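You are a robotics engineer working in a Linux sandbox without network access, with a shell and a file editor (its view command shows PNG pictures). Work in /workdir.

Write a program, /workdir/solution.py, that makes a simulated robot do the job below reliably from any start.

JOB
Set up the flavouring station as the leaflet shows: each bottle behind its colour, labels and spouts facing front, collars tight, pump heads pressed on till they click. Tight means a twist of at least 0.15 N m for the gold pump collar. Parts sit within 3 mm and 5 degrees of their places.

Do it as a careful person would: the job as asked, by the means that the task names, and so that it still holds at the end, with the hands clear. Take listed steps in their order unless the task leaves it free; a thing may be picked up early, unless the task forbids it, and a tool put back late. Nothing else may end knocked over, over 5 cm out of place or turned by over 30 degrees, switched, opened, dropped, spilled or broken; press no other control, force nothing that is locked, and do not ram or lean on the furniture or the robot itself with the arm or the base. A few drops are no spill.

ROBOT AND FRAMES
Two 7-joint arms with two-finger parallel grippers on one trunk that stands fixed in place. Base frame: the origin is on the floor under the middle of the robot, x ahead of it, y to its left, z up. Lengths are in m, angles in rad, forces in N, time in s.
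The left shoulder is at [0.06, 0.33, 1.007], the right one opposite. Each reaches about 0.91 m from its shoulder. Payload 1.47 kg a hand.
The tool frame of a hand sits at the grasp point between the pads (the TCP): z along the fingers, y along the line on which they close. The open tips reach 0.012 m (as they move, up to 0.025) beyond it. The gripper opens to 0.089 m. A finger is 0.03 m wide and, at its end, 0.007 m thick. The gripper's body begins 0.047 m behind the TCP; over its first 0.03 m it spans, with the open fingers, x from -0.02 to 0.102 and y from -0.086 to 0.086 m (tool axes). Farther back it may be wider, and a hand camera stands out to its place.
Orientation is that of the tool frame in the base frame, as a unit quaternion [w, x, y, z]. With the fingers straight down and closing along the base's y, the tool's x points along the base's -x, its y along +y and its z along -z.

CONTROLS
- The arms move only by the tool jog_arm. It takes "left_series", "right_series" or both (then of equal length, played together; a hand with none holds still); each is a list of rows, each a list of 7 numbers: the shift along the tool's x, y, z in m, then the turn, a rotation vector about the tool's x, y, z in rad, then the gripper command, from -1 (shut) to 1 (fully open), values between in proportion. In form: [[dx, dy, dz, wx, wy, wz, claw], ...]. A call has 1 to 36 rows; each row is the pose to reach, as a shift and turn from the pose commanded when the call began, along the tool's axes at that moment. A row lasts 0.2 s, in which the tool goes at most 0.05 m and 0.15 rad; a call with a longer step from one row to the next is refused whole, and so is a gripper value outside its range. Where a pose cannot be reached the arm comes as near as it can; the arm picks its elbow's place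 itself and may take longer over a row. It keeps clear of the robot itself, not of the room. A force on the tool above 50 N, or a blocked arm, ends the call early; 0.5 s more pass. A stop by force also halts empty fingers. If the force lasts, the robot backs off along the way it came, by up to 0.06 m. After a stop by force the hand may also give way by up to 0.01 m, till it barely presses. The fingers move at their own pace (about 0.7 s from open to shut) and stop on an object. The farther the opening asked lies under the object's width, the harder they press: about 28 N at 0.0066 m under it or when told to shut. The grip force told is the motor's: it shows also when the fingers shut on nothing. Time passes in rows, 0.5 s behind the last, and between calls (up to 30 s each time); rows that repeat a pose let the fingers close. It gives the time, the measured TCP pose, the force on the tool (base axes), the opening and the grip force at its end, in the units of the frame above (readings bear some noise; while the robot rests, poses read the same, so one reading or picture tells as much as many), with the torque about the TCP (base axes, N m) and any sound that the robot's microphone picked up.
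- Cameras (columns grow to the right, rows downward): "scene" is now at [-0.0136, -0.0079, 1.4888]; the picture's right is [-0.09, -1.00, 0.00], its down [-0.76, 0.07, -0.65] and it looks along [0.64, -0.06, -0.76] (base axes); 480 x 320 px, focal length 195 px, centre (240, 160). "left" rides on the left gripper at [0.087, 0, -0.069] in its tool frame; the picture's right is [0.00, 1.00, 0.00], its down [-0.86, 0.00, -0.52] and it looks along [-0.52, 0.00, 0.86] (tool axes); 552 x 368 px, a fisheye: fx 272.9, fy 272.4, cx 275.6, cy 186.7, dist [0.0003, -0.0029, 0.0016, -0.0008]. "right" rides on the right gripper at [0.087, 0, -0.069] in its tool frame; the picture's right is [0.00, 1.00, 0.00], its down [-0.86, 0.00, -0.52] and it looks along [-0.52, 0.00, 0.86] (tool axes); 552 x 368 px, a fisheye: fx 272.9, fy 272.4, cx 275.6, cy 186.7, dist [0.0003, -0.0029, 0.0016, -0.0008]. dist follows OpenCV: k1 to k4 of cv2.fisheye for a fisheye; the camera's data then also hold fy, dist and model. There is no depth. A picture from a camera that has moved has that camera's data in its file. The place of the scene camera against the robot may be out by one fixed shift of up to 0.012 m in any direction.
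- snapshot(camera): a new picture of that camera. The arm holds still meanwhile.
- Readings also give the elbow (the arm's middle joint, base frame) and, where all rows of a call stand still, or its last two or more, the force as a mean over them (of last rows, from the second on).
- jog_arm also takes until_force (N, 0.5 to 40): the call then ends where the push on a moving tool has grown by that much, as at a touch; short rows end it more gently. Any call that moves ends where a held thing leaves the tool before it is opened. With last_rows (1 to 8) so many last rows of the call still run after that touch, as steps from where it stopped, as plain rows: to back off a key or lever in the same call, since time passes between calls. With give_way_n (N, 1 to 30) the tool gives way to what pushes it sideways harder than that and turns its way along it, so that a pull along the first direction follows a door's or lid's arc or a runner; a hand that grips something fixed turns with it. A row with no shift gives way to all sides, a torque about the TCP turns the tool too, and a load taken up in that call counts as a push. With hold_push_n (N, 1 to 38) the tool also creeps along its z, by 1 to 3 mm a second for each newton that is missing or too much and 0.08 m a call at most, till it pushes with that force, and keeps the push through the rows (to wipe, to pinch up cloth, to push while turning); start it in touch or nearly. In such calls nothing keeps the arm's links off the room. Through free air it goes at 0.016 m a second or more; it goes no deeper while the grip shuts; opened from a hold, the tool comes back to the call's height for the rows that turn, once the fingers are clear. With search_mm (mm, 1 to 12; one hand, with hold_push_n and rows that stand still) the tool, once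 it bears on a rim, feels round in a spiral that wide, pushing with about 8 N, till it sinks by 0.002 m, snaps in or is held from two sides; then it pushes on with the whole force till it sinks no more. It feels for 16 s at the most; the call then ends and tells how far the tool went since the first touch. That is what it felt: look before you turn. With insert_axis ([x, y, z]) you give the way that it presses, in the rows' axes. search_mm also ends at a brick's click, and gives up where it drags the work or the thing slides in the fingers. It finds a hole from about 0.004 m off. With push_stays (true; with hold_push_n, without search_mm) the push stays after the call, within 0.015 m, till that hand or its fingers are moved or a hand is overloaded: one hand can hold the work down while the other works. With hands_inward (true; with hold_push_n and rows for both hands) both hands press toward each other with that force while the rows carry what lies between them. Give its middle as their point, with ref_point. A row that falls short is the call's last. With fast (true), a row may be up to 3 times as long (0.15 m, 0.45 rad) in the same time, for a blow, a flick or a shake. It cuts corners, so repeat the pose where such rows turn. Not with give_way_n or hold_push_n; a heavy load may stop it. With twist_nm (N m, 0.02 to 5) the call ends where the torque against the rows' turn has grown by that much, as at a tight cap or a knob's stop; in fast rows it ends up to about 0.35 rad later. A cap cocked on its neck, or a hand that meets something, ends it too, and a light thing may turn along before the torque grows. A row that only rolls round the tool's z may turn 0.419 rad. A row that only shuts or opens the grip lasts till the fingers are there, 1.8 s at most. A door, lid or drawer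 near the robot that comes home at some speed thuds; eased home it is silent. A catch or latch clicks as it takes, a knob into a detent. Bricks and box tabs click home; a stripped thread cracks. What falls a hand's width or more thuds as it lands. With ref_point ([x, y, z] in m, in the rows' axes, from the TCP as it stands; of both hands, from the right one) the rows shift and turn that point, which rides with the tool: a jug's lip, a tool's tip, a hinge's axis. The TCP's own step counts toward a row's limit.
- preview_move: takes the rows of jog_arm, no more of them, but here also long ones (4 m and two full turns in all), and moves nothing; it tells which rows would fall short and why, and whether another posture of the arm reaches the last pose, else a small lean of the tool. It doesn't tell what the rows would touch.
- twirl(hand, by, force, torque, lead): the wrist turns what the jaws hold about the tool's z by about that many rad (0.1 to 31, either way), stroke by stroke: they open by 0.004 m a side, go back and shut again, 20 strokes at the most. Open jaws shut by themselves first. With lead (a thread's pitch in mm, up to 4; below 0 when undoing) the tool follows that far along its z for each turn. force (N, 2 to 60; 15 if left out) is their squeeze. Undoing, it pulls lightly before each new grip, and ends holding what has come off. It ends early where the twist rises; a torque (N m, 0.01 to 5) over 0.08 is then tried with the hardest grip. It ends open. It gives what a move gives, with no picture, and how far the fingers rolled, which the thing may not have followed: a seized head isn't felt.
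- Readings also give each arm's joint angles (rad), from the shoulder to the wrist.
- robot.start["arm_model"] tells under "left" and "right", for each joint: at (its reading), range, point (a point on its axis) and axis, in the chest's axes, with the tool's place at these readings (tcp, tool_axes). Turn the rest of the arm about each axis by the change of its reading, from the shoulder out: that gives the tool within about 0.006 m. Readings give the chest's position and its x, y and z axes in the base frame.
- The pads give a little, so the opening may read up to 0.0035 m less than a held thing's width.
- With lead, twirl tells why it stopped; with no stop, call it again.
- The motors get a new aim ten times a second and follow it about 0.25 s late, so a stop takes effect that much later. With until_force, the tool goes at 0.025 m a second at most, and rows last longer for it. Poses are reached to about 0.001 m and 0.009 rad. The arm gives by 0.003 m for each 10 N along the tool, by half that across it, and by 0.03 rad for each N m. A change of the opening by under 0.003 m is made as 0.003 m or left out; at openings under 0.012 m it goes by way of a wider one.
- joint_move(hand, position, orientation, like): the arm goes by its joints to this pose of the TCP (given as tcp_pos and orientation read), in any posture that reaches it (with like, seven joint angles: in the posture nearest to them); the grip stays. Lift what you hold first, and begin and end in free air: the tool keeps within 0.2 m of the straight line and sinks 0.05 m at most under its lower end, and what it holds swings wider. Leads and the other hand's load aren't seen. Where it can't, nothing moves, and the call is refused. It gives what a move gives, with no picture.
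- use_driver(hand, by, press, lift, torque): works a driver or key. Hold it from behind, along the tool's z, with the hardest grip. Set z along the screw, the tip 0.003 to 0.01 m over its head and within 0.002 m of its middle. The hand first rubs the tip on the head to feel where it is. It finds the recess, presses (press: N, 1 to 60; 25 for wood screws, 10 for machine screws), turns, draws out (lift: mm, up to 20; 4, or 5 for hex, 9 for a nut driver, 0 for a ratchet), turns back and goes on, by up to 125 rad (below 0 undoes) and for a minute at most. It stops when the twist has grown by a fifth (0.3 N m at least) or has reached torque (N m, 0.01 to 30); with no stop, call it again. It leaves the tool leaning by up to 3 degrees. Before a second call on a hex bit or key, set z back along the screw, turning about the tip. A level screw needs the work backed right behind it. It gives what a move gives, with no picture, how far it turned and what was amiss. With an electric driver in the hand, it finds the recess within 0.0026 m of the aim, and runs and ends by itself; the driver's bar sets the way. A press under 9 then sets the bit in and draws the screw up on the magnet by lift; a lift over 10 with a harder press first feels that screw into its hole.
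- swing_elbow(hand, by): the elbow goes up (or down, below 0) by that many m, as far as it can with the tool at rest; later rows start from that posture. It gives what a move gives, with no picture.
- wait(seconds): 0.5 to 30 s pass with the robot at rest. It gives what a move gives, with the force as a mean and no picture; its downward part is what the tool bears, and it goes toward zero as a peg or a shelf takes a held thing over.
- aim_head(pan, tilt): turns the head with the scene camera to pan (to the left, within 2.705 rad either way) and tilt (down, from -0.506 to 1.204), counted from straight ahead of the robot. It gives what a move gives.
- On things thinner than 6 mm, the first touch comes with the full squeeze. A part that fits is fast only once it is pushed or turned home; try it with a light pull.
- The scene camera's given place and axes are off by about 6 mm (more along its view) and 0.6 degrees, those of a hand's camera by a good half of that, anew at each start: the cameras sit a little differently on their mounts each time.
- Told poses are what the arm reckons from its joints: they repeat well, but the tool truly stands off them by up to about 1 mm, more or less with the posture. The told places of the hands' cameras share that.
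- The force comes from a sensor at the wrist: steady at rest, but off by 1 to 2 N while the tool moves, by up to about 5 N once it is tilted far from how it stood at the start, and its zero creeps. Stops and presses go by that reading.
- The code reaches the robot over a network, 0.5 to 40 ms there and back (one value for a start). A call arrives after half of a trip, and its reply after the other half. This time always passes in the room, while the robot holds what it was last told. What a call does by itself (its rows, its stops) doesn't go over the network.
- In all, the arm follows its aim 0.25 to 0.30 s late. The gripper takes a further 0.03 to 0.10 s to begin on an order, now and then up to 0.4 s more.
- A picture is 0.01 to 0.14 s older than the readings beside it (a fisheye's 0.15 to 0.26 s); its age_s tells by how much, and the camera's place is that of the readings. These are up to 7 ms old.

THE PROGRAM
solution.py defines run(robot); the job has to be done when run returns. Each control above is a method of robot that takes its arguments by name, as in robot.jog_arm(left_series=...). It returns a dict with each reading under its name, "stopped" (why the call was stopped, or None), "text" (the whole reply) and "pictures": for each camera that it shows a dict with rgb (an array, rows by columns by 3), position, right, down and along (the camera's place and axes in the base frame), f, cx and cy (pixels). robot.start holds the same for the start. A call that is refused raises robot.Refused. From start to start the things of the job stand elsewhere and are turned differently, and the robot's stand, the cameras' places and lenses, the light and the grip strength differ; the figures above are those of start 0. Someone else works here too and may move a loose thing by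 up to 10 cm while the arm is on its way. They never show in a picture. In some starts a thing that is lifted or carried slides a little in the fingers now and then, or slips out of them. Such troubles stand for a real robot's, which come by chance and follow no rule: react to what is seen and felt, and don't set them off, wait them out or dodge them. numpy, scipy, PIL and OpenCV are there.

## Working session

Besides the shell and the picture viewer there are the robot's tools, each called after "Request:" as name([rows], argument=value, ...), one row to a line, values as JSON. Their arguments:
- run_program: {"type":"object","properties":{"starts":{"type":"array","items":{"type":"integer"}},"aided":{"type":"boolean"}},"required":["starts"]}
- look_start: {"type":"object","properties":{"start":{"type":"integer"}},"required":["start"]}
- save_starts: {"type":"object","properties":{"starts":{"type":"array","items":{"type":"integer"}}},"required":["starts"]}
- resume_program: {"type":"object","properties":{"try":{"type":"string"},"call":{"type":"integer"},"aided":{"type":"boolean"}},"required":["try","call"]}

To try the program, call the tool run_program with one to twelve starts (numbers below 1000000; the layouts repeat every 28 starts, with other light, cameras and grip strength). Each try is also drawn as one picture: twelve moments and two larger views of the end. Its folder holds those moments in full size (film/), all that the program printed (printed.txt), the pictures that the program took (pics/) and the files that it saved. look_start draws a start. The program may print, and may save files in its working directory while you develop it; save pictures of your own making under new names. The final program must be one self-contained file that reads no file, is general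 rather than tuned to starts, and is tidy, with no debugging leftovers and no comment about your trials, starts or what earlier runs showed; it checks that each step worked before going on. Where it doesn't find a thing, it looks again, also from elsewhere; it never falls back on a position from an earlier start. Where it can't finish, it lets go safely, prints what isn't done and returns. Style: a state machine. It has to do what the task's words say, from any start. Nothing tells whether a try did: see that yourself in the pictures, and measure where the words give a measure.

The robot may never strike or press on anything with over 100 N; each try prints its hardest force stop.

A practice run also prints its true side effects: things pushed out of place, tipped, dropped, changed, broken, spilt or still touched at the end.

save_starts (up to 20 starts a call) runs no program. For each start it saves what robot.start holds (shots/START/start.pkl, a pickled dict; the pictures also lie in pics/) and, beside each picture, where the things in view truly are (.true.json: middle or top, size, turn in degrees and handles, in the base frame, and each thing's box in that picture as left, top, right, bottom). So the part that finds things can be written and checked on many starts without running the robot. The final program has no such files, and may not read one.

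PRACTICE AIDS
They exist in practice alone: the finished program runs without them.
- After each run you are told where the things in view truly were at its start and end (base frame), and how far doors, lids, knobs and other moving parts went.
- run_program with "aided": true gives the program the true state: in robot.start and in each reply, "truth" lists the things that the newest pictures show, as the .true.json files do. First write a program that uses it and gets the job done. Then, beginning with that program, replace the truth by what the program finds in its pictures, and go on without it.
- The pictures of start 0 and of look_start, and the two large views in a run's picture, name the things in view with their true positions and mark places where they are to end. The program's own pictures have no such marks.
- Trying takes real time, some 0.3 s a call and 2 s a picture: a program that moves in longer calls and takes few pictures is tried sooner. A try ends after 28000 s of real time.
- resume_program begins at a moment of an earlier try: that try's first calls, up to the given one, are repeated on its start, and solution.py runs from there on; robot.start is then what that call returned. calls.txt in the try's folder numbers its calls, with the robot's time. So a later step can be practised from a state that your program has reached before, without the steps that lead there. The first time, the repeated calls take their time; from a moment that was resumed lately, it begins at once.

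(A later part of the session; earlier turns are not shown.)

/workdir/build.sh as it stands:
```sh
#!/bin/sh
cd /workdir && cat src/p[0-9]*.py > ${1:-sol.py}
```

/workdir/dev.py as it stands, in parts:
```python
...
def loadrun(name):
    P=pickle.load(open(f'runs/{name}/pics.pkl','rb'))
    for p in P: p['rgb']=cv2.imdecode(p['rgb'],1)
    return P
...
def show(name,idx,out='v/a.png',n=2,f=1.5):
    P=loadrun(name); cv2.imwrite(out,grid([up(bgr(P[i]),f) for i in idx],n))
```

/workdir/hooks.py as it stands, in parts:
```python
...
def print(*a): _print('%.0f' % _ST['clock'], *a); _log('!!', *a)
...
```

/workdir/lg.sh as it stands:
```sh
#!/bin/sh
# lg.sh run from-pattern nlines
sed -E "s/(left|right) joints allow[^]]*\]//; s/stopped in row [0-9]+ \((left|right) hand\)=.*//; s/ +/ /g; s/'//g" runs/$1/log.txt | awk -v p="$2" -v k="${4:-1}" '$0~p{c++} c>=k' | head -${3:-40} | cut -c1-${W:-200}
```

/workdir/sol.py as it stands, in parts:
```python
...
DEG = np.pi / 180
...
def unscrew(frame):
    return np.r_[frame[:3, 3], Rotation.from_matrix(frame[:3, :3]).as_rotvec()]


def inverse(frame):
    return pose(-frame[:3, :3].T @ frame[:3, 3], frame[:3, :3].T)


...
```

```bash
cd /workdir && for s in 0 29 43; do echo "=== $s"; grep -E "^  (part|lifted|hold|placed|height|turned|target)|^!!" runs/015_start$s/log.txt | sed -E 's/ +/ /g' | cut -c1-130 | grep -E "part|placed|height|turned|!!" ; done | head -150
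```

```text
=== 0
 part drip pan [-0.3 1.5 0.2] dyaw -0.0 tilt 0.0/0 right tilt 20 yaw 90
 height 0.0
 placed drip pan [-0.4 -0.8 0.2] dyaw -0.1 tilt 0.0/0 seen [-0.5 0.8 0.4] [-0.6 0.3 -0.1]
 part grate [-0.2 -0.6 0.4] dyaw -0.1 tilt 0.3/0 right tilt 15 yaw 5
 height -0.1
 placed grate [-1.3 -2.7 2.7] dyaw -0.0 tilt 0.0/0 seen [1.4 2.1 0.8] [ 0.3 0.1 -0. ]
 part orange bottle [-0.9 0.7 0.1] dyaw -0.1 tilt 0.0/0 left tilt 20 yaw -15
 height 0.4
 placed orange bottle [1.3 0.5 0.2] dyaw -0.9 tilt 0.0/0 seen [ 0.3 -1.6 -5.1] [-0.9 0.4 1.4]
 part green bottle [-0.6 0.7 0.4] dyaw -0.5 tilt 0.0/0 left tilt 20 yaw -20
!! insert: the green bottle catches 31 mm above its place
 part green bottle [-0.7 0.2 0.5] dyaw -0.5 tilt 0.1/0 left tilt 20 yaw -20
!! insert: the green bottle catches 34 mm above its place
 part green bottle [-0.5 0.7 0.7] dyaw 0.7 tilt 0.1/0 left tilt 20 yaw -20
 height 2.8
 placed green bottle [1. 1.6 0.2] dyaw -0.8 tilt 0.0/0 seen [-2. -0. -0.5] [-0.6 1. 0.8]
 part red bottle [-0.4 0.9 0.5] dyaw -0.2 tilt 0.0/0 left tilt 25 yaw -30
 height 0.2
 placed red bottle [-0.3 0.1 0.2] dyaw 0.0 tilt 0.0/0 seen [-0.8 -1.5 -4.2] [-1. 0.7 -0.5]
 part blue bottle [-1.1 -0.5 0.1] dyaw -0.6 tilt 0.1/0 right tilt 20 yaw 25
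 height 0.1
 placed blue bottle [ 0.2 -1.3 0.2] dyaw -0.9 tilt 0.0/0 seen [-1.7 -1.9 -0.1] [-1.2 0.7 0.8]
 part pump [-0.6 -0.4 0.3] dyaw 0.0 tilt 0.0/0 right tilt 20 yaw 5
 height 0.2
 placed pump [-1.1 -1. 0.2] dyaw -25.0 tilt 0.0/0 seen [-0.7 -0.7 -0.4] [-0.6 0.2 -0. ]
 part pump [-0.5 -0.3 0.6] dyaw -0.0 tilt 0.0/0 right tilt 20 yaw -5
 height 0.3
 placed pump [-0.7 -0.4 0.2] dyaw -29.9 tilt 0.0/0 seen [-0.7 -2.2 0.8] [-1.1 0.3 -0. ]
 part pump [1.3 0.2 0.3] dyaw -0.0 tilt 0.0/2 right tilt 20 yaw -10
 height 0.6
 placed pump [-1.3 -0.3 0.2] dyaw -28.9 tilt 0.0/0 seen [-0.7 -2.4 -0.1] [-0.9 0.3 -0. ]
 part pump [-0.3 -0.8 0.5] dyaw -0.0 tilt 0.0/0 right tilt 20 yaw -15
 height 0.2
 placed pump [-1.5 2.2 0.2] dyaw -24.8 tilt 0.0/0 seen [ 0.3 -3. 0.9] [-1. -0.2 -0. ]
 part collar [-0.4 0.5 0.8] dyaw 0.0 tilt 0.0/0 left tilt 15 yaw 0
 height -0.0
 part collar [-0.1 0.9 1.3] dyaw 30.0 tilt 0.0/0 left tilt 20 yaw 25
 turned 1089
 placed collar [-0.7 -1. 0.7] dyaw 38.9 tilt 0.0/0 seen [-0.2 0.7 -0.1] [-0.2 -0.1 0. ]
 part collar [-0.1 0.3 0.5] dyaw 0.0 tilt 0.0/0 left tilt 20 yaw -10
 height -0.5
 part collar [-0.6 -0.5 1.5] dyaw 30.0 tilt 0.0/0 right tilt 20 yaw 40
 turned 1090
 placed collar [-0.5 -0.2 0.7] dyaw 37.0 tilt 0.0/0 seen [0.1 0.5 0.8] [-0.4 -0. 0. ]
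 part collar [-0.1 0.4 0.8] dyaw 0.0 tilt 0.0/0 left tilt 25 yaw -20
 height -0.3
 part collar [-1. -0.9 1.4] dyaw 25.0 tilt 0.0/0 right tilt 20 yaw 25
 turned 1088
 placed collar [-0.5 -0.6 0.7] dyaw 33.1 tilt 0.0/0 seen [ 0.3 0.5 -0.8] [ 0. -0. 0.]
 part collar [-0.3 -0.5 0.8] dyaw -0.0 tilt 0.0/0 right tilt 20 yaw 40
 height 4.1
 part collar [-0.1 0.2 1.3] dyaw 32.0 tilt 0.0/0 right tilt 20 yaw 25
 turned 1088
 placed collar [-1.4 -0.1 0.7] dyaw 42.2 tilt 0.0/0 seen [ 0.3 0.2 -0.2] [-0.1 0.1 -0. ]
 part head [-0.9 0.1 0. ] dyaw 0.1 tilt 0.0/0 left tilt 15 yaw -15
 height 0.6
 placed head [ 1.8 1.9 -0.8] dyaw -0.9 tilt 0.0/0 seen [-2.6 -0.1 3.2] [0. 0.1 1.7]
 part head [-1. 0.4 0.4] dyaw 0.2 tilt 0.0/0 left tilt 20 yaw -15
 height 0.8
 placed head [-0.1 1.5 -0.8] dyaw 0.1 tilt 0.0/0 seen [-0.3 -0.3 0. ] [-0.5 -0.5 1.1]
 part head [-179. 168.6 -159.4] dyaw -1.0 tilt 0.0/0 right tilt 20 yaw 15
 height 1.2
 placed head [ 0.8 -131.5 -0.8] dyaw -0.9 tilt 0.0/0 seen [-1.1 0.6 1.5] [ 0.2 0.5 -2.2]
 part head [-179.2 92.7 -159.1] dyaw -1.1 tilt 0.0/0 right tilt 20 yaw 15
 height 1.7
 placed head [ -0.3 -197.3 -0.8] dyaw -1.9 tilt 0.0/0 seen [-0.7 -0.8 3.5] [ 0.1 0.2 -2.3]
=== 29
 part drip pan [-0.4 1.4 -0.3] dyaw 0.1 tilt 0.0/0 right tilt 20 yaw 90
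 height 0.4
 placed drip pan [-0.2 0.3 -0.3] dyaw 0.1 tilt 0.0/0 seen [-1.7 -0.2 -0.6] [ 0.5 0.1 -0.5]
 part grate [-0.2 -0.6 0.4] dyaw 0.3 tilt 0.2/0 right tilt 10 yaw 15
 height 0.4
!! verify: the grate does not sit in its place
!! locate: the grate is not where it was
 part grate [ 0.3 -9.7 0.1] dyaw -0.2 tilt 2.6/0 left tilt 20 yaw -15
 height -1.7
!! verify: the grate does not sit in its place
 part grate [-0.4 -1.8 1.1] dyaw 0.6 tilt 10.0/0 right tilt 15 yaw 20
 height -1.4
 placed grate [-2.4 -1.1 2.2] dyaw -0.5 tilt 0.0/0 seen [ 2.4 0.7 -2. ] [ 0.1 -0.8 0. ]
 part orange bottle [-0.7 -0.8 -0.6] dyaw -0.2 tilt 0.0/0 left tilt 20 yaw 0
 height 0.0
 placed orange bottle [-1.9 1.7 -0.3] dyaw -0.4 tilt 0.0/0 seen [ 0.1 -2. -5.7] [-1.2 0.6 -0.3]
 part green bottle [-0.6 -0.6 -0.4] dyaw -0.4 tilt 0.0/0 left tilt 20 yaw -5
 height 0.1
 placed green bottle [-0.6 1.2 -0.3] dyaw -0.4 tilt 0.0/0 seen [-0.3 -0.1 -4.2] [0.4 0.6 0.2]
 part red bottle [-0.8 -0.3 -0.3] dyaw -0.3 tilt 0.1/0 left tilt 20 yaw -15
 height -0.2
 placed red bottle [ 0.1 1.9 -0.3] dyaw -0.4 tilt 0.0/0 seen [-0.1 -0.8 -3.7] [-0.3 0.6 0.5]
 part blue bottle [-1.4 -0.5 -0.2] dyaw -0.4 tilt 0.0/0 left tilt 20 yaw -20
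 height 8.8
 placed blue bottle [-0.6 1.7 -0.3] dyaw -0.4 tilt 0.0/0 seen [-1.7 -0.5 -1. ] [-0. 0.8 0. ]
 part pump [-0.4 -0.2 0.4] dyaw -2.0 tilt 0.0/0 left tilt 20 yaw -45
 height 0.6
 placed pump [-0.1 0.9 -0.3] dyaw -32.4 tilt 0.0/0 seen [ 1.1 -2.2 1.7] [-0.9 -0.6 -0. ]
 part pump [-0.8 -0.4 0.4] dyaw -2.0 tilt 0.0/0 right tilt 25 yaw 10
 height 0.9
 placed pump [-1.4 -0.4 -0.3] dyaw -29.4 tilt 0.0/0 seen [-0.1 -1.2 2.5] [-0.6 0.1 0. ]
 part pump [ 0.6 0.2 -0. ] dyaw -2.0 tilt 0.0/2 right tilt 20 yaw 5
 height 1.1
 placed pump [-0.1 -0.3 -0.3] dyaw -27.4 tilt 0.0/0 seen [-1.5 -2.2 1.9] [-0.9 0.4 0. ]
 part pump [-1. -0.4 0. ] dyaw -2.0 tilt 0.0/0 right tilt 20 yaw -5
 height 1.0
 placed pump [-0.6 0.7 -0.3] dyaw -34.4 tilt 0.0/0 seen [ 0.3 -3.3 1.3] [-1.1 -0.1 -0. ]
 part collar [-0.4 -0.8 0.6] dyaw -1.0 tilt 0.0/0 left tilt 15 yaw 20
 height 0.2
 part collar [-1.3 0.7 1.1] dyaw 34.0 tilt 0.0/0 left tilt 20 yaw 25
 turned 1088
 placed collar [-0. -0.4 0.3] dyaw 43.6 tilt 0.0/0 seen [-0.2 0.7 1.5] [-0.1 -0.4 0. ]
 part collar [-0.4 -0.4 0.7] dyaw -1.0 tilt 0.0/0 left tilt 15 yaw 10
 height 3.9
 part collar [-0.9 0.7 0.9] dyaw 29.0 tilt 0.0/0 left tilt 20 yaw 25
 turned 1087
 placed collar [-0.8 -0.5 0.3] dyaw 38.6 tilt 0.0/0 seen [-0.2 0.4 2.2] [ 0.4 -0.2 -0. ]
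 part collar [-0.2 -0.5 0.7] dyaw -1.0 tilt 0.0/0 left tilt 15 yaw 0
 height 0.3
 part collar [-0.9 0.5 0.9] dyaw 24.0 tilt 0.0/0 left tilt 20 yaw 25
 turned 1089
 placed collar [-0.5 -1.1 0.3] dyaw 31.5 tilt 0.0/0 seen [-0.3 1. 1.2] [-0.2 0.1 -0. ]
 part collar [-0.9 -0.4 0.5] dyaw -1.0 tilt 0.0/0 left tilt 15 yaw -5
 height -0.3
 part collar [-0.7 -0.2 0.6] dyaw 28.0 tilt 0.0/0 right tilt 20 yaw 45
 turned 1087
 placed collar [-0.3 0.5 0.3] dyaw 35.6 tilt 0.0/0 seen [-0.1 -0.7 2. ] [0. 0. 0.]
 part head [-1. 0.2 0.1] dyaw -0.2 tilt 0.0/0 left tilt 15 yaw 0
 height 1.6
 placed head [-1.9 1.4 -1.3] dyaw 0.6 tilt 0.0/0 seen [-0.2 -0.6 1.7] [-0.6 0.4 -0.5]
 part head [-201.9 270.1 -159.9] dyaw 0.8 tilt 0.0/0 left tilt 15 yaw -5
 height 0.9
 placed head [ -1.1 -65. -1.3] dyaw 0.9 tilt 0.0/0 seen [ 0.6 -1. 2.8] [-0.1 1.2 0.9]
 part head [-200.6 194.2 -159.4] dyaw 0.9 tilt 0.0/0 left tilt 15 yaw -15
 height 0.5
 placed head [ 1.1 -131. -1.3] dyaw 0.6 tilt 0.0/0 seen [-0.7 -0.5 2.1] [-0.1 -0. 0.8]
 part head [-199.7 118.8 -159.5] dyaw 0.9 tilt 0.0/0 left tilt 20 yaw -15
 height 1.7
 placed head [ 0.9 -196.1 -1.3] dyaw 0.7 tilt 0.0/0 seen [-1.3 -1. 3.2] [-0.3 1.5 1.8]
=== 43
 part drip pan [-0.3 0.9 -0.3] dyaw -0.2 tilt 0.0/0 right tilt 20 yaw 90
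 height -0.7
 placed drip pan [ 0.9 -1.8 0.1] dyaw -0.4 tilt 0.0/0 seen [-0.4 1.2 -0.1] [-0. -0.3 0.3]
 part grate [-1.1 -0.9 -0.1] dyaw -0.3 tilt 0.3/0 right tilt 15 yaw 10
 height 0.2
 placed grate [-0.4 -2.8 2.6] dyaw -0.3 tilt 0.0/0 seen [1. 1.3 1.3] [ 0.2 -0.9 -0. ]
 part orange bottle [-0.5 -0.7 -0.4] dyaw -0.6 tilt 0.0/0 left tilt 20 yaw -10
 height -0.0
 placed orange bottle [0.2 0.4 0.1] dyaw -0.1 tilt 0.0/0 seen [-0.3 -2.5 -4.8] [-2. 0.7 -0.8]
 part green bottle [-0.2 -0.4 0.1] dyaw -0.7 tilt 0.1/0 left tilt 25 yaw -15
 height 0.2
 placed green bottle [0. 1.9 0.1] dyaw -1.0 tilt 0.0/0 seen [-0.1 -1.9 -5. ] [-1.3 0.7 0.3]
```

```bash
cd /workdir && W=210 ./lg.sh 015_start7 'CHOOSE' 100 1 | sed -E 's/ J \[[^]]*\]//'
```

```text
CHOOSE (drip pan, None)
 #45 74.4 join l n=0 [ 524.9 345.6 1032. ] F [ 0. -0.1 0. ] T 0.00 0.01 0.00 op 88.9 
 #46 75.6 join l n=0 [ 419.7 380.2 1079.8] F [-0.1 0. 0.2] T 0.00 0.00 0.00 op 88.9 
 #47 77.6 join r n=0 [ 506.5 -340.8 1034.1] F [ 0.1 -0.3 0.3] T 0.03 0.04 0.02 op 88.9 
 #48 78.7 join r n=0 [ 592.6 -301.4 987.7] F [-0.1 -0.5 0.1] T 0.06 0.02 0.03 op 88.9 
 #49 80.5 jog_ r n=2 [ 593.4 -301.6 987.8] F [-0.1 -0.2 0.1] T 0.02 0.01 0.00 op 88.9 
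 #50 pic 9
LOCATE (drip pan, None)
 #51 84.5 join r n=0 [ 603.3 -315.5 976.7] F [-0.2 -0.1 -0.1] T 0.01 -0.01 0.01 op 88.9 
 #52 85.8 join r n=0 [ 612.2 -330.8 964.8] F [-0.3 -0.4 -0.2] T 0.05 -0.02 0.01 op 88.9 
 #53 87.3 join r n=0 [ 631.2 -360.7 940.6] F [0.1 0.4 0. ] T -0.07 0.02 0.01 op 88.9 
 #54 88.1 join r n=0 [ 631.2 -360.4 920.7] F [ 0.2 -0.2 -0.2] T 0.02 0.03 0.02 op 88.9 
 #55 89.1 jog_ r n=2 [ 630.9 -360.6 921.2] F [-0.1 -0.3 -0.1] T 0.04 0.00 0.01 op 88.9 
 #56 pic 10
 share 0.88
 part drip pan [-0.1 1.6 1.5] dyaw 0.1 tilt 0.0/0 right tilt 20 yaw 90
CLOSE_IN (drip pan, None)
 #57 90.3 join r n=0 [ 630.2 -300.5 810.6] F [ 0.1 -0.1 0. ] T 0.01 0.02 0.02 op 88.9 
 #58 pic 11
 share 0.09
!! close_in: the drip pan has been moved
RECOVER (drip pan, None)
 #59 91.3 jog_ r n=2 [ 630.5 -300.6 811.3] F [-0.2 -0.1 0.2] T 0.00 -0.02 0.00 op 88.9 
 #60 92.9 jog_ r n=5 [ 630.3 -300.6 862.2] F [-0.2 -0.2 -0.4] T 0.02 -0.02 0.00 op 88.9 
CHOOSE (drip pan, None)
LOCATE (drip pan, None)
 #61 94.3 join r n=0 [ 630.6 -300.4 937.6] F [-0.2 0. 0. ] T -0.01 0.00 0.01 op 88.9 
 #62 95.2 join r n=0 [ 630.7 -360.5 938.3] F [ 0.1 -0.5 0.1] T 0.06 0.02 0.02 op 88.9 
 #63 96.0 join r n=0 [ 630.8 -361.1 921.3] F [ 0.1 -0.1 0.1] T -0.01 0.04 0.03 op 88.9 
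 #64 97.0 jog_ r n=2 [ 630.6 -361.1 921.9] F [-0.1 -0.4 0. ] T 0.03 0.00 0.01 op 88.9 
 #65 pic 12
 share 0.20
 share 0.84
 share 0.60
 share 0.45
 share 0.59
!! locate: the drip pan is not where it was
RECOVER (drip pan, None)
 #66 99.1 jog_ r n=2 [ 630.6 -361.1 921.9] F [0. 0. 0.2] T -0.03 0.01 0.01 op 88.9 
 #67 100.6 jog_ r n=5 [ 630.5 -360.7 971.8] F [-0.2 0.1 0.3] T -0.06 -0.02 0.00 op 88.9 
CHOOSE (drip pan, None)
LOCATE (drip pan, None)
 #68 102.2 join r n=0 [ 661.4 -370.4 938. ] F [ 0.4 -0.1 0.4] T -0.03 0.05 0.03 op 88.9 
 #69 103.0 join r n=0 [ 660.6 -369.8 922. ] F [-0.4 -0.3 0. ] T 0.02 -0.03 0.00 op 88.9 
 #70 103.9 jog_ r n=2 [ 660.4 -369.9 922. ] F [-0.1 -0.5 -0.1] T 0.06 0.01 0.01 op 88.9 
 #71 pic 13
 share 0.92
 part drip pan [0.3 4.5 1.9] dyaw -0.4 tilt 0.0/0 right tilt 40 yaw 90
CLOSE_IN (drip pan, None)
 #72 105.2 join r n=0 [ 668.9 -317.2 829.2] F [-0.5 0.4 -0.5] T -0.04 -0.01 0.00 op 89.2 stopped (right hand): the force on the tool passed its limit at 61 N (the readings are f
!! close_in: the right hand was stopped: stopped (right hand): the force on the tool passed its limit at 61 N (the readings are from after the stop); the commanded pose is now the measured one
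RECOVER (drip pan, None)
 #73 106.2 jog_ r n=2 [ 682. -337.8 865.5] F [ 0. -0.3 -0.1] T 0.01 0.02 0.02 op 87.1 stops so far=1, the hardest at 61 N
 #74 107.8 jog_ r n=5 [ 681.3 -337.3 915.2] F [-0.1 -0.2 0.5] T -0.04 0.02 0.01 op 87.1 stops so far=1, the hardest at 61 N
CHOOSE (drip pan, None)
LOCATE (drip pan, None)
 #75 109.3 join r n=0 [ 681.9 -337.4 944.6] F [ 0. -0.4 -0.1] T 0.02 0.02 0.02 op 87.1 stops so far=1, the hardest at 61 N
 #76 110.3 join r n=0 [ 660.5 -367.4 945.1] F [ 0. -0.1 -0.4] T 0.02 0.02 0.01 op 87.1 stops so far=1, the hardest at 61 N
 #77 111.1 join r n=0 [ 660.1 -368.1 922.7] F [-0.2 -0.2 0.5] T -0.01 -0.02 -0.01 op 87.1 stops so far=1, the hardest at 61 N
 #78 112.1 jog_ r n=2 [ 660. -368.2 922.7] F [ 0. -0.2 0.2] T 0.01 0.01 0.01 op 87.1 stops so far=1, the hardest at 61 N
 #79 pic 14
 share 0.97
 part drip pan [-0.4 4. 1.7] dyaw -0.1 tilt 0.0/0 right tilt 40 yaw 90
CLOSE_IN (drip pan, None)
 #80 113.4 join r n=0 [ 674.4 -298.4 812.4] F [-0.4 -0.5 0.4] T -0.03 -0.02 -0.01 op 87.1 stops so far=1, the hardest at 61 N
 #81 pic 15
 share 0.45
 seen [ 3. -3.7 -0.1] [-8.4 5. 1.7] dyaw -2.1 tilt 0.0/0
GRASP (drip pan, None)
 #82 114.7 jog_ r n=3 [ 675.2 -298.8 808.4] F [ 0. -0.1 0.2] T -0.03 0.03 0.03 op 17.9 stops so far=1, the hardest at 61 N
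 #83 116.2 jog_ r n=5 {until_force: 6} [ 674.8 -298.7 792.2] F [ 0.2 -0.3 0.2] T 0.01 0.02 0.02 op 17.9 stops so far=1, the hardest at 61 N
 #84 117.6 jog_ r n=2 [ 674.7 -298.7 792.2] F [-0.4 -0.1 0.1] T -0.02 0.00 0.01 op 2.9 stops so far=1, the hardest at 61 N
 #85 119.2 jog_ r n=5 [ 674.3 -298.7 816.8] F [-0.1 -0.2 -0.8] T -0.01 0.03 0.01 op 2.9 stops so far=1, the hardest at 61 N
 #86 pic 16
 lifted [-0.8 5.9 1.3] dyaw -0.1 tilt 0.2/0
BRING (drip pan, None)
 #87 120.3 join r n=0 [ 674.6 -299.1 953.6] F [-0.1 -0.7 -0.6] T 0.04 0.04 0.02 op 2.9 stops so far=1, the hardest at 61 N
 #88 121.4 join r n=0 [ 640.9 -150.8 953.2] F [-0.1 -0.1 -1.1] T 0.01 0.04 0.01 op 2.9 stops so far=1, the hardest at 61 N
 #89 122.5 join r n=0 [609.7 -2.3 954.1] F [ 0.1 -0.3 -0.3] T -0.02 0.06 0.03 op 2.9 stops so far=1, the hardest at 61 N
 #90 123.4 join r n=0 [608.5 -1.7 889.6] F [ 0.2 -0.3 -1.1] T 0.02 0.06 0.05 op 2.9 stops so far=1, the hardest at 61 N
 #91 124.5 join r n=0 [609.2 -2. 827.1] F [-0.1 -0.1 -0.3] T -0.06 0.03 0.01 op 2.9 stops so far=1, the hardest at 61 N
 #92 pic 17
 share 0.95
 stand [ 1.4 -0.9 1.4] dyaw 0.0 tilt 0.0/0
 hold0 [0. 5.9 1.5] dyaw 0.1 tilt 0.2/0
 share 0.73
 hold [0. 6.2 1.7] dyaw 0.2 tilt 0.5/0
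 target [0. 0. 0.] 
TUCK (drip pan, None)
 #93 127.2 jog_ r n=10 [688.1 -3.4 820.1] F [ 0. 0. -0.5] T -0.06 0.02 0.02 op 2.9 stops so far=1, the hardest at 61 N
 #94 130.8 jog_ r n=15 {until_force: 10} [687.7 -1.4 809.6] F [ 0.1 -0.2 0. ] T -0.10 -0.02 0.04 op 3.1 stops so far=1, the hardest at 61 N
 #95 134.7 jog_ r n=17 {until_force: 10} [684.9 -1.6 803.2] F [ 0.2 -0.3 0. ] T -0.06 0.05 0.03 op 2.9 stops so far=1, the hardest at 61 N
 #96 136.1 jog_ r n=6 {until_force: 4} [685.3 -1.3 803.2] F [0.2 0.3 0.2] T -0.04 0.02 0.02 op 2.9 stopped in row stops so far=1, the hardest at 61 N 
!! tuck: the drip pan catches 4 mm above its place
RECOVER (drip pan, None)
 #97 137.3 jog_ r n=3 [684.2 -2. 817.5] F [-0.2 -0.3 -0.5] T -0.01 0.02 0.00 op 2.9 stops so far=1, the hardest at 61 N
 #98 138.4 join r n=0 [684.9 -1.4 952.9] F [ 0.2 -0.5 -0.8] T 0.03 0.05 0.04 op 2.9 stops so far=1, the hardest at 61 N
 #99 139.5 join r n=0 [ 680.3 -149.6 954. ] F [-0.2 -0.5 -0.7] T 0.01 0.01 0.00 op 2.9 stops so far=1, the hardest at 61 N
 #100 140.6 join r n=0 [ 674.8 -299.1 953.3] F [-0.1 -0.4 -0.8] T 0.01 0.04 0.01 op 2.9 stops so far=1, the hardest at 61 N
 #101 141.7 join r n=0 [ 674.5 -298.2 817.4] F [-0.2 -0.2 -0.4] T -0.05 0.02 0.01 op 2.9 stops so far=1, the hardest at 61 N
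```

View /workdir/runs/015_start7/film.png

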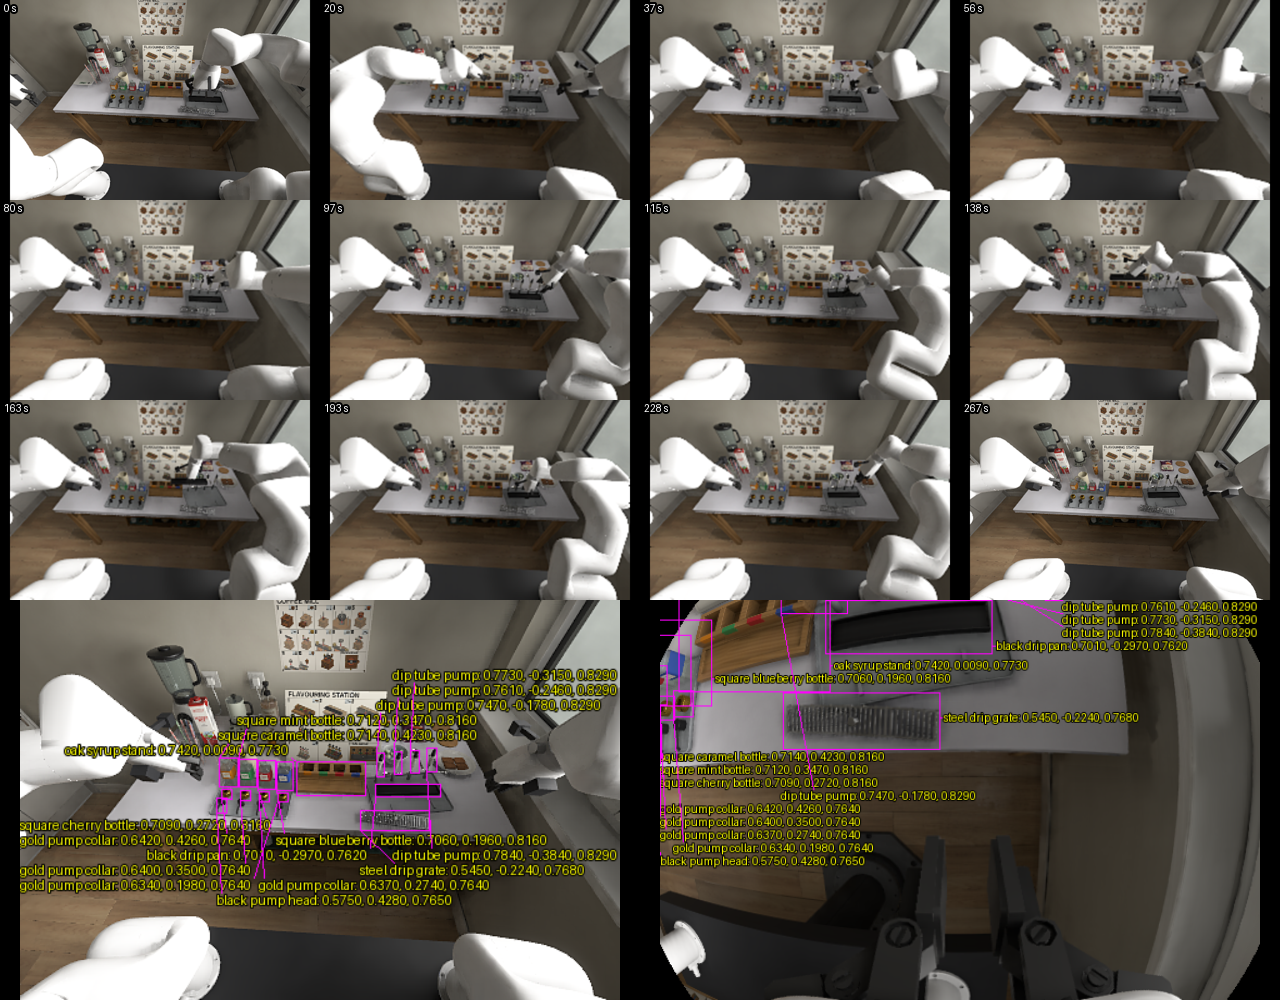

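```bash
cd /workdir && ./build.sh && python3 -c "
from dev import *
show('015_start7',[9,10,11,13,15,17],n=2,f=1.3)
P=loadrun('015_start7')
for i in (9,10,11,12,13,14,15,16,17):
    print(i,P[i]['tag'],[(t['name'][-8:],t['centre'],t['yaw']) for t in P[i]['truth'] if 'pan' in t['name']], P[i]['stand'][:3,3], np.r_[unscrew(inverse(P[i]['told'])@P[i]['mount'])[:3]*1e3,unscrew(inverse(P[i]['told'])@P[i]['mount'])[3:]/DEG])
"; grep -m3 "  stand" runs/015_start*/log.txt | cut -c1-200
```

```text
9 choose [('drip pan', [0.655, -0.3, 0.762], -90.0)] [0.74 0.01 0.75] [-2.75  2.47  1.25  0.53 -0.2  -0.09]
10 locate [('drip pan', [0.655, -0.3, 0.762], -90.0)] [0.74 0.01 0.75] [-2.75  2.47  1.25  0.53 -0.2  -0.09]
11 close_in [('drip pan', [0.685, -0.305, 0.762], -90.0)] [0.74 0.01 0.75] [-2.75  2.47  1.25  0.53 -0.2  -0.09]
12 locate [('drip pan', [0.685, -0.305, 0.762], -90.0)] [0.74 0.01 0.75] [-2.75  2.47  1.25  0.53 -0.2  -0.09]
13 locate [('drip pan', [0.685, -0.305, 0.762], -90.0)] [0.74 0.01 0.75] [-2.75  2.47  1.25  0.53 -0.2  -0.09]
14 locate [('drip pan', [0.699, -0.293, 0.762], -86.0)] [0.74 0.01 0.75] [-2.75  2.47  1.25  0.53 -0.2  -0.09]
15 close_in [('drip pan', [0.707, -0.294, 0.762], -84.0)] [0.74 0.01 0.75] [-2.75  2.47  1.25  0.53 -0.2  -0.09]
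16  [('drip pan', [0.699, -0.295, 0.787], -86.0)] [0.74 0.01 0.75] [-2.75  2.47  1.25  0.53 -0.2  -0.09]
17 bring [('drip pan', [0.634, 0.0, 0.797], -90.0)] [0.74 0.01 0.75] [-2.75  2.47  1.25  0.53 -0.2  -0.09]
runs/015_start0/log.txt:  stand [ 0.7 -0.1  0.3] dyaw 0.0 tilt 0.0/0 [ 1.7  2.1 -3.9  0.1 -0.1  0.1] [-1.7  2.6 -4.3  0.2 -0.2 -0.2]
runs/015_start0/log.txt:  stand [ 0.5 -0.4  0.3] dyaw -0.0 tilt 0.0/0
runs/015_start0/log.txt:  stand [ 0.9 -0.8  0.3] dyaw -0.1 tilt 0.0/0
runs/015_start12/log.txt:  stand [ 0.   0.  -0.2] dyaw -0.0 tilt 0.0/0 [ 0.4  1.8  1.4  0.5  0.  -0. ] [ 0.5  3.7 -6.3  0.1 -0.2  0.1]
runs/015_start12/log.txt:  stand [ 1.7 -2.3 -0.2] dyaw -0.1 tilt 0.0/0
runs/015_start12/log.txt:  stand [ 1.6 -0.7 -0.2] dyaw -0.1 tilt 0.0/0
runs/015_start29/log.txt:  stand [-0.4  0.1 -0.2] dyaw -0.1 tilt 0.0/0 [ 1.4  2.9 -2.   0.4 -0.1 -0.5] [ 0.1  2.2 -1.2 -0.3  0.4  0.1]
runs/015_start29/log.txt:  stand [ 0.5 -0.5 -0.2] dyaw 0.0 tilt 0.0/0
runs/015_start29/log.txt:  stand [ 0.1 -0.7 -0.2] dyaw 0.1 tilt 0.0/0
runs/015_start3/log.txt:  stand [ 0.4 -0.4 -0.3] dyaw -0.1 tilt 0.0/0 [-3.2 -1.1  1.3  0.6 -0.   0.1] [ -0.4   4.3 -11.8  -0.    0.2  -0.2]
runs/015_start3/log.txt:  stand [ 1.  -1.8 -0.3] dyaw -0.3 tilt 0.0/0
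runs/015_start3/log.txt:  stand [ 1.8 -2.  -0.3] dyaw -0.2 tilt 0.0/0
runs/015_start43/log.txt:  stand [ 1.1 -0.1  0.2] dyaw -0.1 tilt 0.0/0 [-1.3  2.1 -1.   0.   0.1  0. ] [ 2.2  0.   4.6  0.4 -0.4 -0.2]
runs/015_start43/log.txt:  stand [ 1.6 -1.2  0.2] dyaw -0.2 tilt 0.0/0
runs/015_start43/log.txt:  stand [ 2.2 -1.   0.2] dyaw -0.4 tilt 0.0/0
runs/015_start47/log.txt:  stand [0.8 0.5 0.3] dyaw 0.4 tilt 0.0/0 [-2.2  0.6 -3.   0.2 -0.1 -0.2] [ 6.4  0.4 -0.9  0.3 -0.  -0.6]
runs/015_start47/log.txt:  stand [ 1.2 -0.9  0.3] dyaw 0.2 tilt 0.0/0
runs/015_start47/log.txt:  stand [ 1.9 -0.6  0.3] dyaw 0.3 tilt 0.0/0
runs/015_start53/log.txt:  stand [ 0.1 -0.2  0.2] dyaw -0.0 tilt 0.0/0 [ 1.7  0.8 -1.1  0.1 -0.1  0.3] [ 0.9  3.7 -0.7 -0.1  0.  -0.1]
runs/015_start53/log.txt:  stand [ 1.3 -0.5  0.2] dyaw -0.1 tilt 0.0/0
runs/015_start53/log.txt:  stand [ 1.4 -0.3  0.2] dyaw -0.1 tilt 0.0/0
runs/015_start7/log.txt:  stand [0.6 1.2 1.4] dyaw 0.2 tilt 0.0/0 [ 3.3  3.9 -1.3  0.3 -0.2  0.1] [-2.7  2.5  1.2  0.5 -0.2 -0.1]
runs/015_start7/log.txt:  stand [ 1.4 -0.9  1.4] dyaw 0.0 tilt 0.0/0
runs/015_start7/log.txt:  stand [0.4 0.9 1.4] dyaw -0.4 tilt 0.0/0
```

View /workdir/v/a.png

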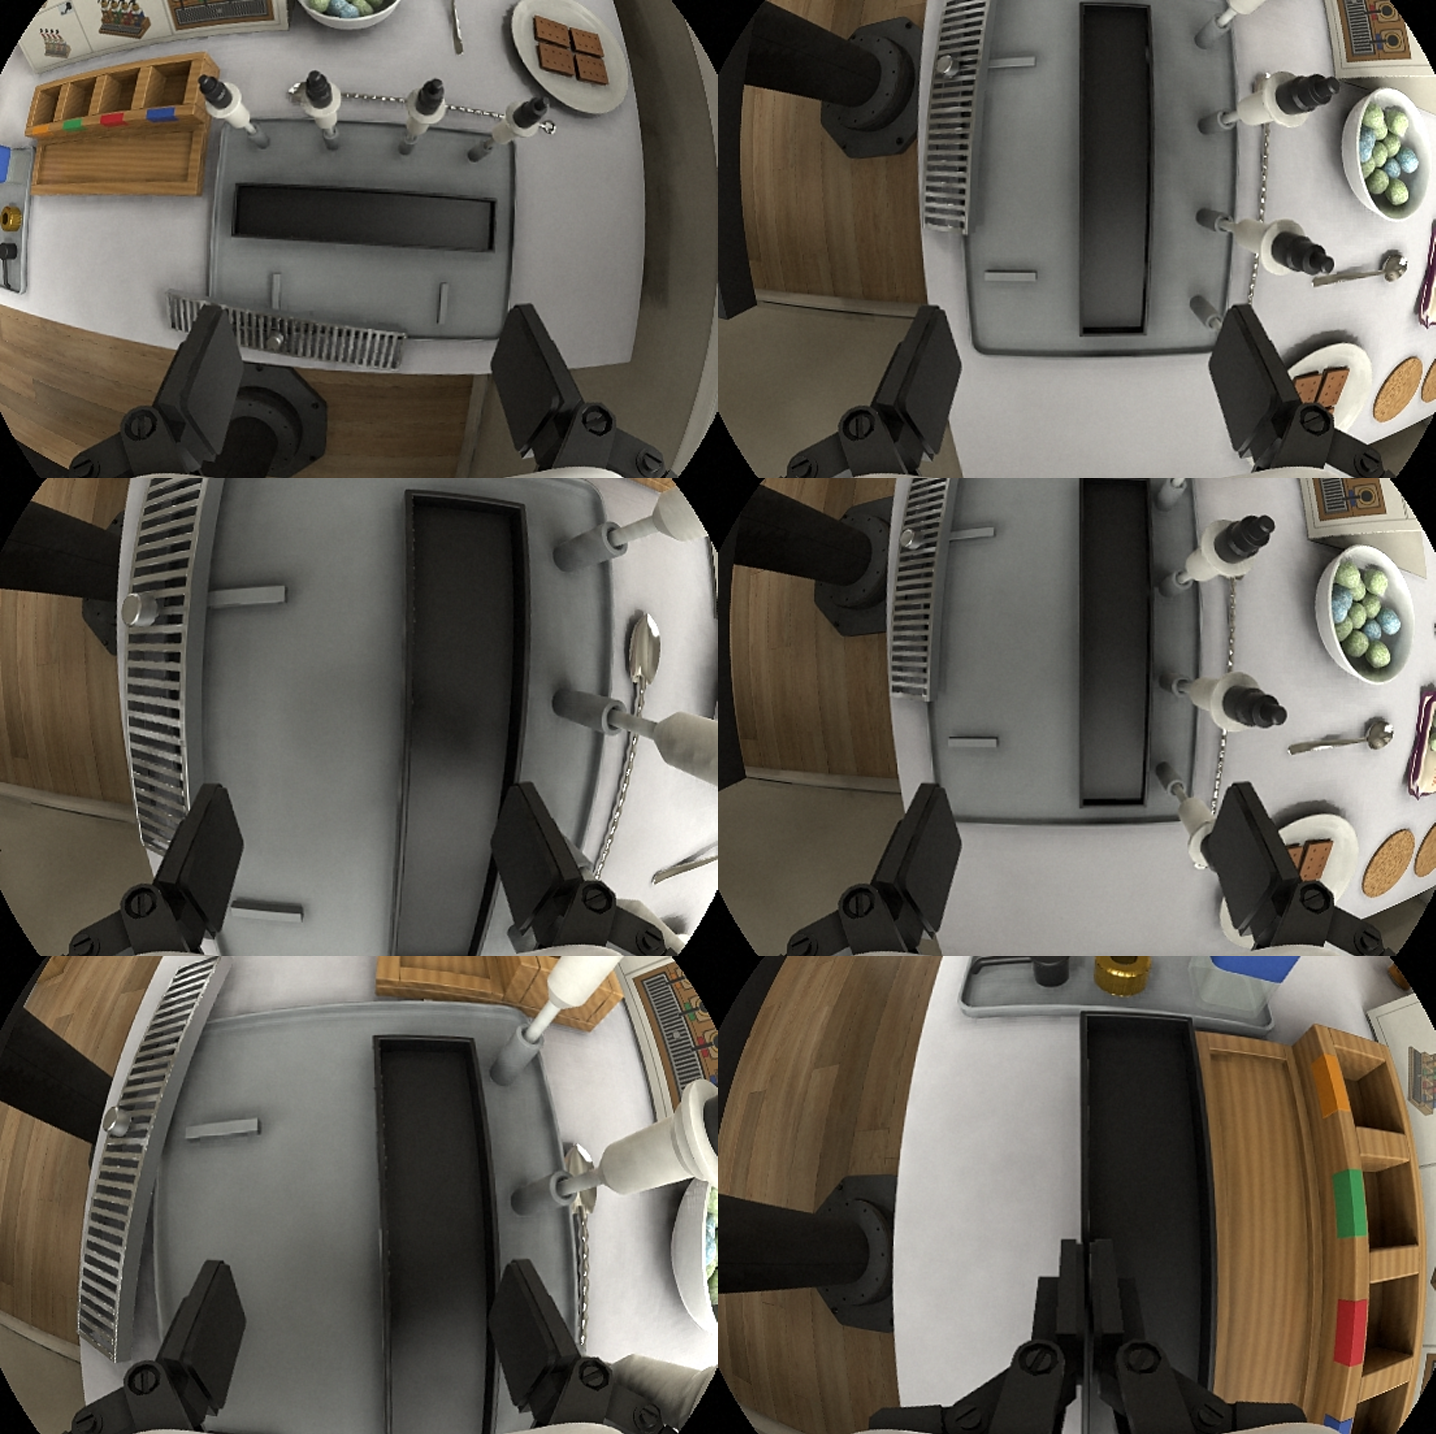

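```bash
cd /workdir && grep -n "held thing left" runs/015_start*/log.txt | cut -c1-60; n=$(grep -n "held thing left" runs/015_start12/log.txt | head -1 | cut -d: -f1); sed -n "$((n-32)),$((n+14))p" runs/015_start12/log.txt | sed -E 's/ J \[[^]]*\]//; s/ +/ /g' | cut -c1-190; python3 -c "
from dev import *
P=loadrun('015_start12')
for i,p in enumerate(P):
    t=[t for t in p['truth'] or [] if 'cherry' in t['name']]
    if t and i>20: print(i,p['tag'],p['cam'],t[0]['centre'],t[0]['yaw'],t[0]['tilt'],p['tcp'].round(3))
" | head -30
```

```text
runs/015_start12/log.txt:519:  #374 509.2 jog_ l n=5  [705.3
runs/015_start12/log.txt:520:!! grasp: the left hand was sto
RECOVER ('red bottle', 'red')
 #351 477.0 jog_ l n=3 [775.3 70.2 946.8] F [ 0.1 -0.2 -1.7] T 0.03 0.00 0.01 op 25.9 left joints allow a turn about the tool's z of=[3.665, -3.142]
 #352 478.8 join l n=0 [774.7 70.2 999.8] F [-0.3 0.1 -1.4] T -0.01 -0.01 0.01 op 25.9 
 #353 480.8 join l n=0 [ 711.6 70.1 1001.1] F [-0.1 -0.2 -1.8] T 0.04 -0.02 0.02 op 25.9 
 #354 481.9 join l n=0 [ 648.1 70.4 1001.3] F [-0.1 -0.1 -1.4] T 0.03 0.01 0.01 op 25.9 
 #355 483.8 join l n=0 [ 647.8 221.9 1000.2] F [-0.1 -0.2 -1.6] T 0.04 -0.01 0.02 op 25.9 
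 #356 485.8 join l n=0 [ 648.4 375.9 1002.2] F [-0.1 -0.2 -1.4] T 0.03 0.00 0.02 op 25.9 
 #357 486.9 join l n=0 [ 708.2 375.2 1001.7] F [ 0. -0.1 -1.8] T 0.01 0.00 0.01 op 25.9 
 #358 487.9 join l n=0 [708.7 375.5 915.6] F [-0.1 -0.1 -1.7] T 0.02 -0.01 0.01 op 25.9 
 #359 491.2 jog_ l n=14 {'until_force': 3.5} [708.3 376. 890.5] F [-0.4 -0.3 1.2] T 0.04 -0.03 0.01 op 25.9 left joints allow a turn about the tool's z of=[3.491, -3.84]
 #360 492.4 jog_ l n=2 [708.3 375.7 888.7] F [ 0. -0.1 0. ] T 0.03 0.00 0.02 op 46.4 left joints allow a turn about the tool's z of=[3.491, -3.84]
 #361 494.0 jog_ l n=5 [708.1 375.9 939. ] F [-0.1 -0.1 0. ] T 0.03 -0.02 0.02 op 46.4 left joints allow a turn about the tool's z of=[3.316, -3.665]
CHOOSE ('red bottle', 'red')
LOCATE ('red bottle', 'red')
 #362 495.3 join l n=0 [708.4 375.9 948.1] F [-0.2 0. -0.1] T 0.00 -0.05 0.01 op 46.4 
 #363 496.6 join l n=0 [648.8 385.3 948.1] F [-0.1 -0.1 -0.3] T 0.03 -0.03 0.02 op 46.4 
 #364 497.8 join l n=0 [589.4 394.5 948.1] F [ 0.1 -0.2 -0.1] T 0.03 -0.01 0.03 op 46.4 
 #365 498.7 join l n=0 [589.9 395.1 925.6] F [ 0. -0.2 -0.2] T 0.03 -0.03 0.04 op 46.4 
 #366 499.7 jog_ l n=2 [589.8 395.1 925.8] F [ 0. -0.2 -0.2] T 0.03 -0.03 0.04 op 46.4 left joints allow a turn about the tool's z of=[2.094, -4.014]
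 #367 pic 39
 share 0.99
 part red bottle [-1.3 -0.8 -0.4] dyaw 0.4 tilt 0.1/0 left tilt 25 yaw -10
CLOSE_IN ('red bottle', 'red')
 #368 501.3 join l n=0 [648. 383.6 922. ] F [-0.2 -0.3 0. ] T 0.04 -0.04 0.03 op 46.4 
 #369 503.2 join l n=0 [705.2 374.5 919. ] F [ 0.1 -0.2 -0.2] T 0.03 -0.02 0.03 op 46.4 
 #370 pic 40
 share 1.00
 seen [ 0.6 -0.1 0.1] [-1.3 -0.8 -0.4] dyaw 0.4 tilt 0.1/0
GRASP ('red bottle', 'red')
 #371 504.5 jog_ l n=3 [705.4 374.5 914.9] F [-0.1 -0.1 -0.1] T 0.03 -0.02 0.02 op 46.4 left joints allow a turn about the tool's z of=[3.665, -3.665]
 #372 506.5 jog_ l n=7 {'until_force': 6} [705. 374.5 889.9] F [-0.1 0.1 0.1] T 0.00 -0.01 0.01 op 46.4 left joints allow a turn about the tool's z of=[3.665, -3.665]
 #373 507.8 jog_ l n=2 [705.1 374.6 890.2] F [0. 0. 0.2] T 0.05 -0.01 0.02 op 27.7 left joints allow a turn about the tool's z of=[3.665, -3.665]
 #374 509.2 jog_ l n=5 [705.3 374.6 915.6] F [ 0. -0.2 -0.1] T 0.04 -0.02 0.01 op 0.0 stopped in row 5 (left hand): the held thing left the tool; the commanded pose is now the measured one l
!! grasp: the left hand was stopped: stopped in row 5 (left hand): the held thing left the tool; the commanded pose is now the measured one
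RECOVER ('red bottle', 'red')
 #375 510.5 jog_ l n=2 [705.3 374.6 915.4] F [ 0.1 -0.2 -0.1] T 0.04 -0.01 0.01 op 46.8 left joints allow a turn about the tool's z of=[3.665, -3.665]
 #376 512.2 jog_ l n=5 [705.2 374.8 965.6] F [ 0. -0.1 -0.3] T 0.02 -0.03 0.01 op 46.8 left joints allow a turn about the tool's z of=[3.665, -3.665]
CHOOSE ('red bottle', 'red')
LOCATE ('red bottle', 'red')
 #377 513.9 join l n=0 [644.4 376. 956.4] F [-0.1 -0.3 -0.2] T 0.05 -0.03 0.03 op 46.8 
 #378 515.7 join l n=0 [586.3 377.3 947.5] F [ 0. 0. -0.1] T 0.02 -0.01 0.02 op 46.8 
 #379 516.6 join l n=0 [586.2 377.4 925.9] F [ 0.3 -0.3 -0.4] T 0.04 0.00 0.04 op 46.8 
 #380 517.6 jog_ l n=2 [586.1 377.3 925.8] F [-0.1 0. -0.1] T 0.01 -0.03 0.02 op 46.8 left joints allow a turn about the tool's z of=[2.443, -3.491]
 #381 pic 41
 share 0.02
 share 0.48
 share 0.29
21 locate left [0.713, 0.376, 0.816] -89.0 0 [0.59 0.51 0.93]
22 close_in left [0.713, 0.376, 0.816] -89.0 0 [0.71 0.53 0.92]
23  left [0.713, 0.376, 0.816] -89.0 0 [0.71 0.53 0.92]
24 bring left [0.713, 0.376, 0.816] -89.0 0 [0.72 0.2  0.95]
25 locate left [0.713, 0.376, 0.816] -89.0 0 [0.59 0.52 0.93]
26 close_in left [0.713, 0.376, 0.816] -89.0 0 [0.7  0.53 0.92]
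27  left [0.713, 0.376, 0.816] -89.0 0 [0.7  0.53 0.91]
28 bring left [0.713, 0.376, 0.816] -89.0 0 [0.72 0.2  0.95]
29 verify left [0.713, 0.376, 0.816] -89.0 0 [0.66 0.19 0.94]
30 locate left [0.713, 0.376, 0.816] -89.0 0 [0.59 0.45 0.93]
31 close_in left [0.713, 0.376, 0.816] -89.0 0 [0.71 0.45 0.92]
32  left [0.713, 0.376, 0.816] -89.0 0 [0.71 0.45 0.92]
33 bring left [0.713, 0.376, 0.816] -89.0 0 [0.71 0.14 0.95]
34 verify left [0.713, 0.376, 0.816] -89.0 0 [0.66 0.14 0.94]
35 locate left [0.713, 0.376, 0.816] -89.0 0 [0.59 0.39 0.93]
36 close_in left [0.713, 0.376, 0.816] -89.0 0 [0.71 0.38 0.92]
37  left [0.712, 0.375, 0.841] -89.0 0 [0.71 0.38 0.92]
38 bring left [0.719, 0.069, 0.871] -82.0 1 [0.71 0.07 0.95]
39 locate left [0.71, 0.375, 0.816] -77.0 0 [0.59 0.4  0.93]
40 close_in left [0.71, 0.375, 0.816] -77.0 0 [0.7  0.37 0.92]
41 locate left [0.783, 0.38, 0.78] -80.0 100 [0.59 0.38 0.93]
42 choose left [0.783, 0.38, 0.78] -80.0 100 [0.63 0.4  0.98]
43 choose left [0.783, 0.38, 0.78] -80.0 100 [0.63 0.4  0.98]
44 choose right [0.783, 0.38, 0.78] -80.0 100 [ 0.63 -0.21  0.98]
45 choose left [0.783, 0.38, 0.78] -80.0 100 [0.52 0.12 0.99]
46 choose left [0.783, 0.38, 0.78] -80.0 100 [0.54 0.4  0.99]
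47 choose right [0.783, 0.38, 0.78] -80.0 100 [ 0.54 -0.2   0.98]
48 choose left [0.783, 0.38, 0.78] -80.0 100 [0.63 0.4  0.98]
49 choose left [0.783, 0.38, 0.78] -80.0 100 [0.63 0.4  0.98]
50 choose right [0.783, 0.38, 0.78] -80.0 100 [ 0.63 -0.21  0.98]
```

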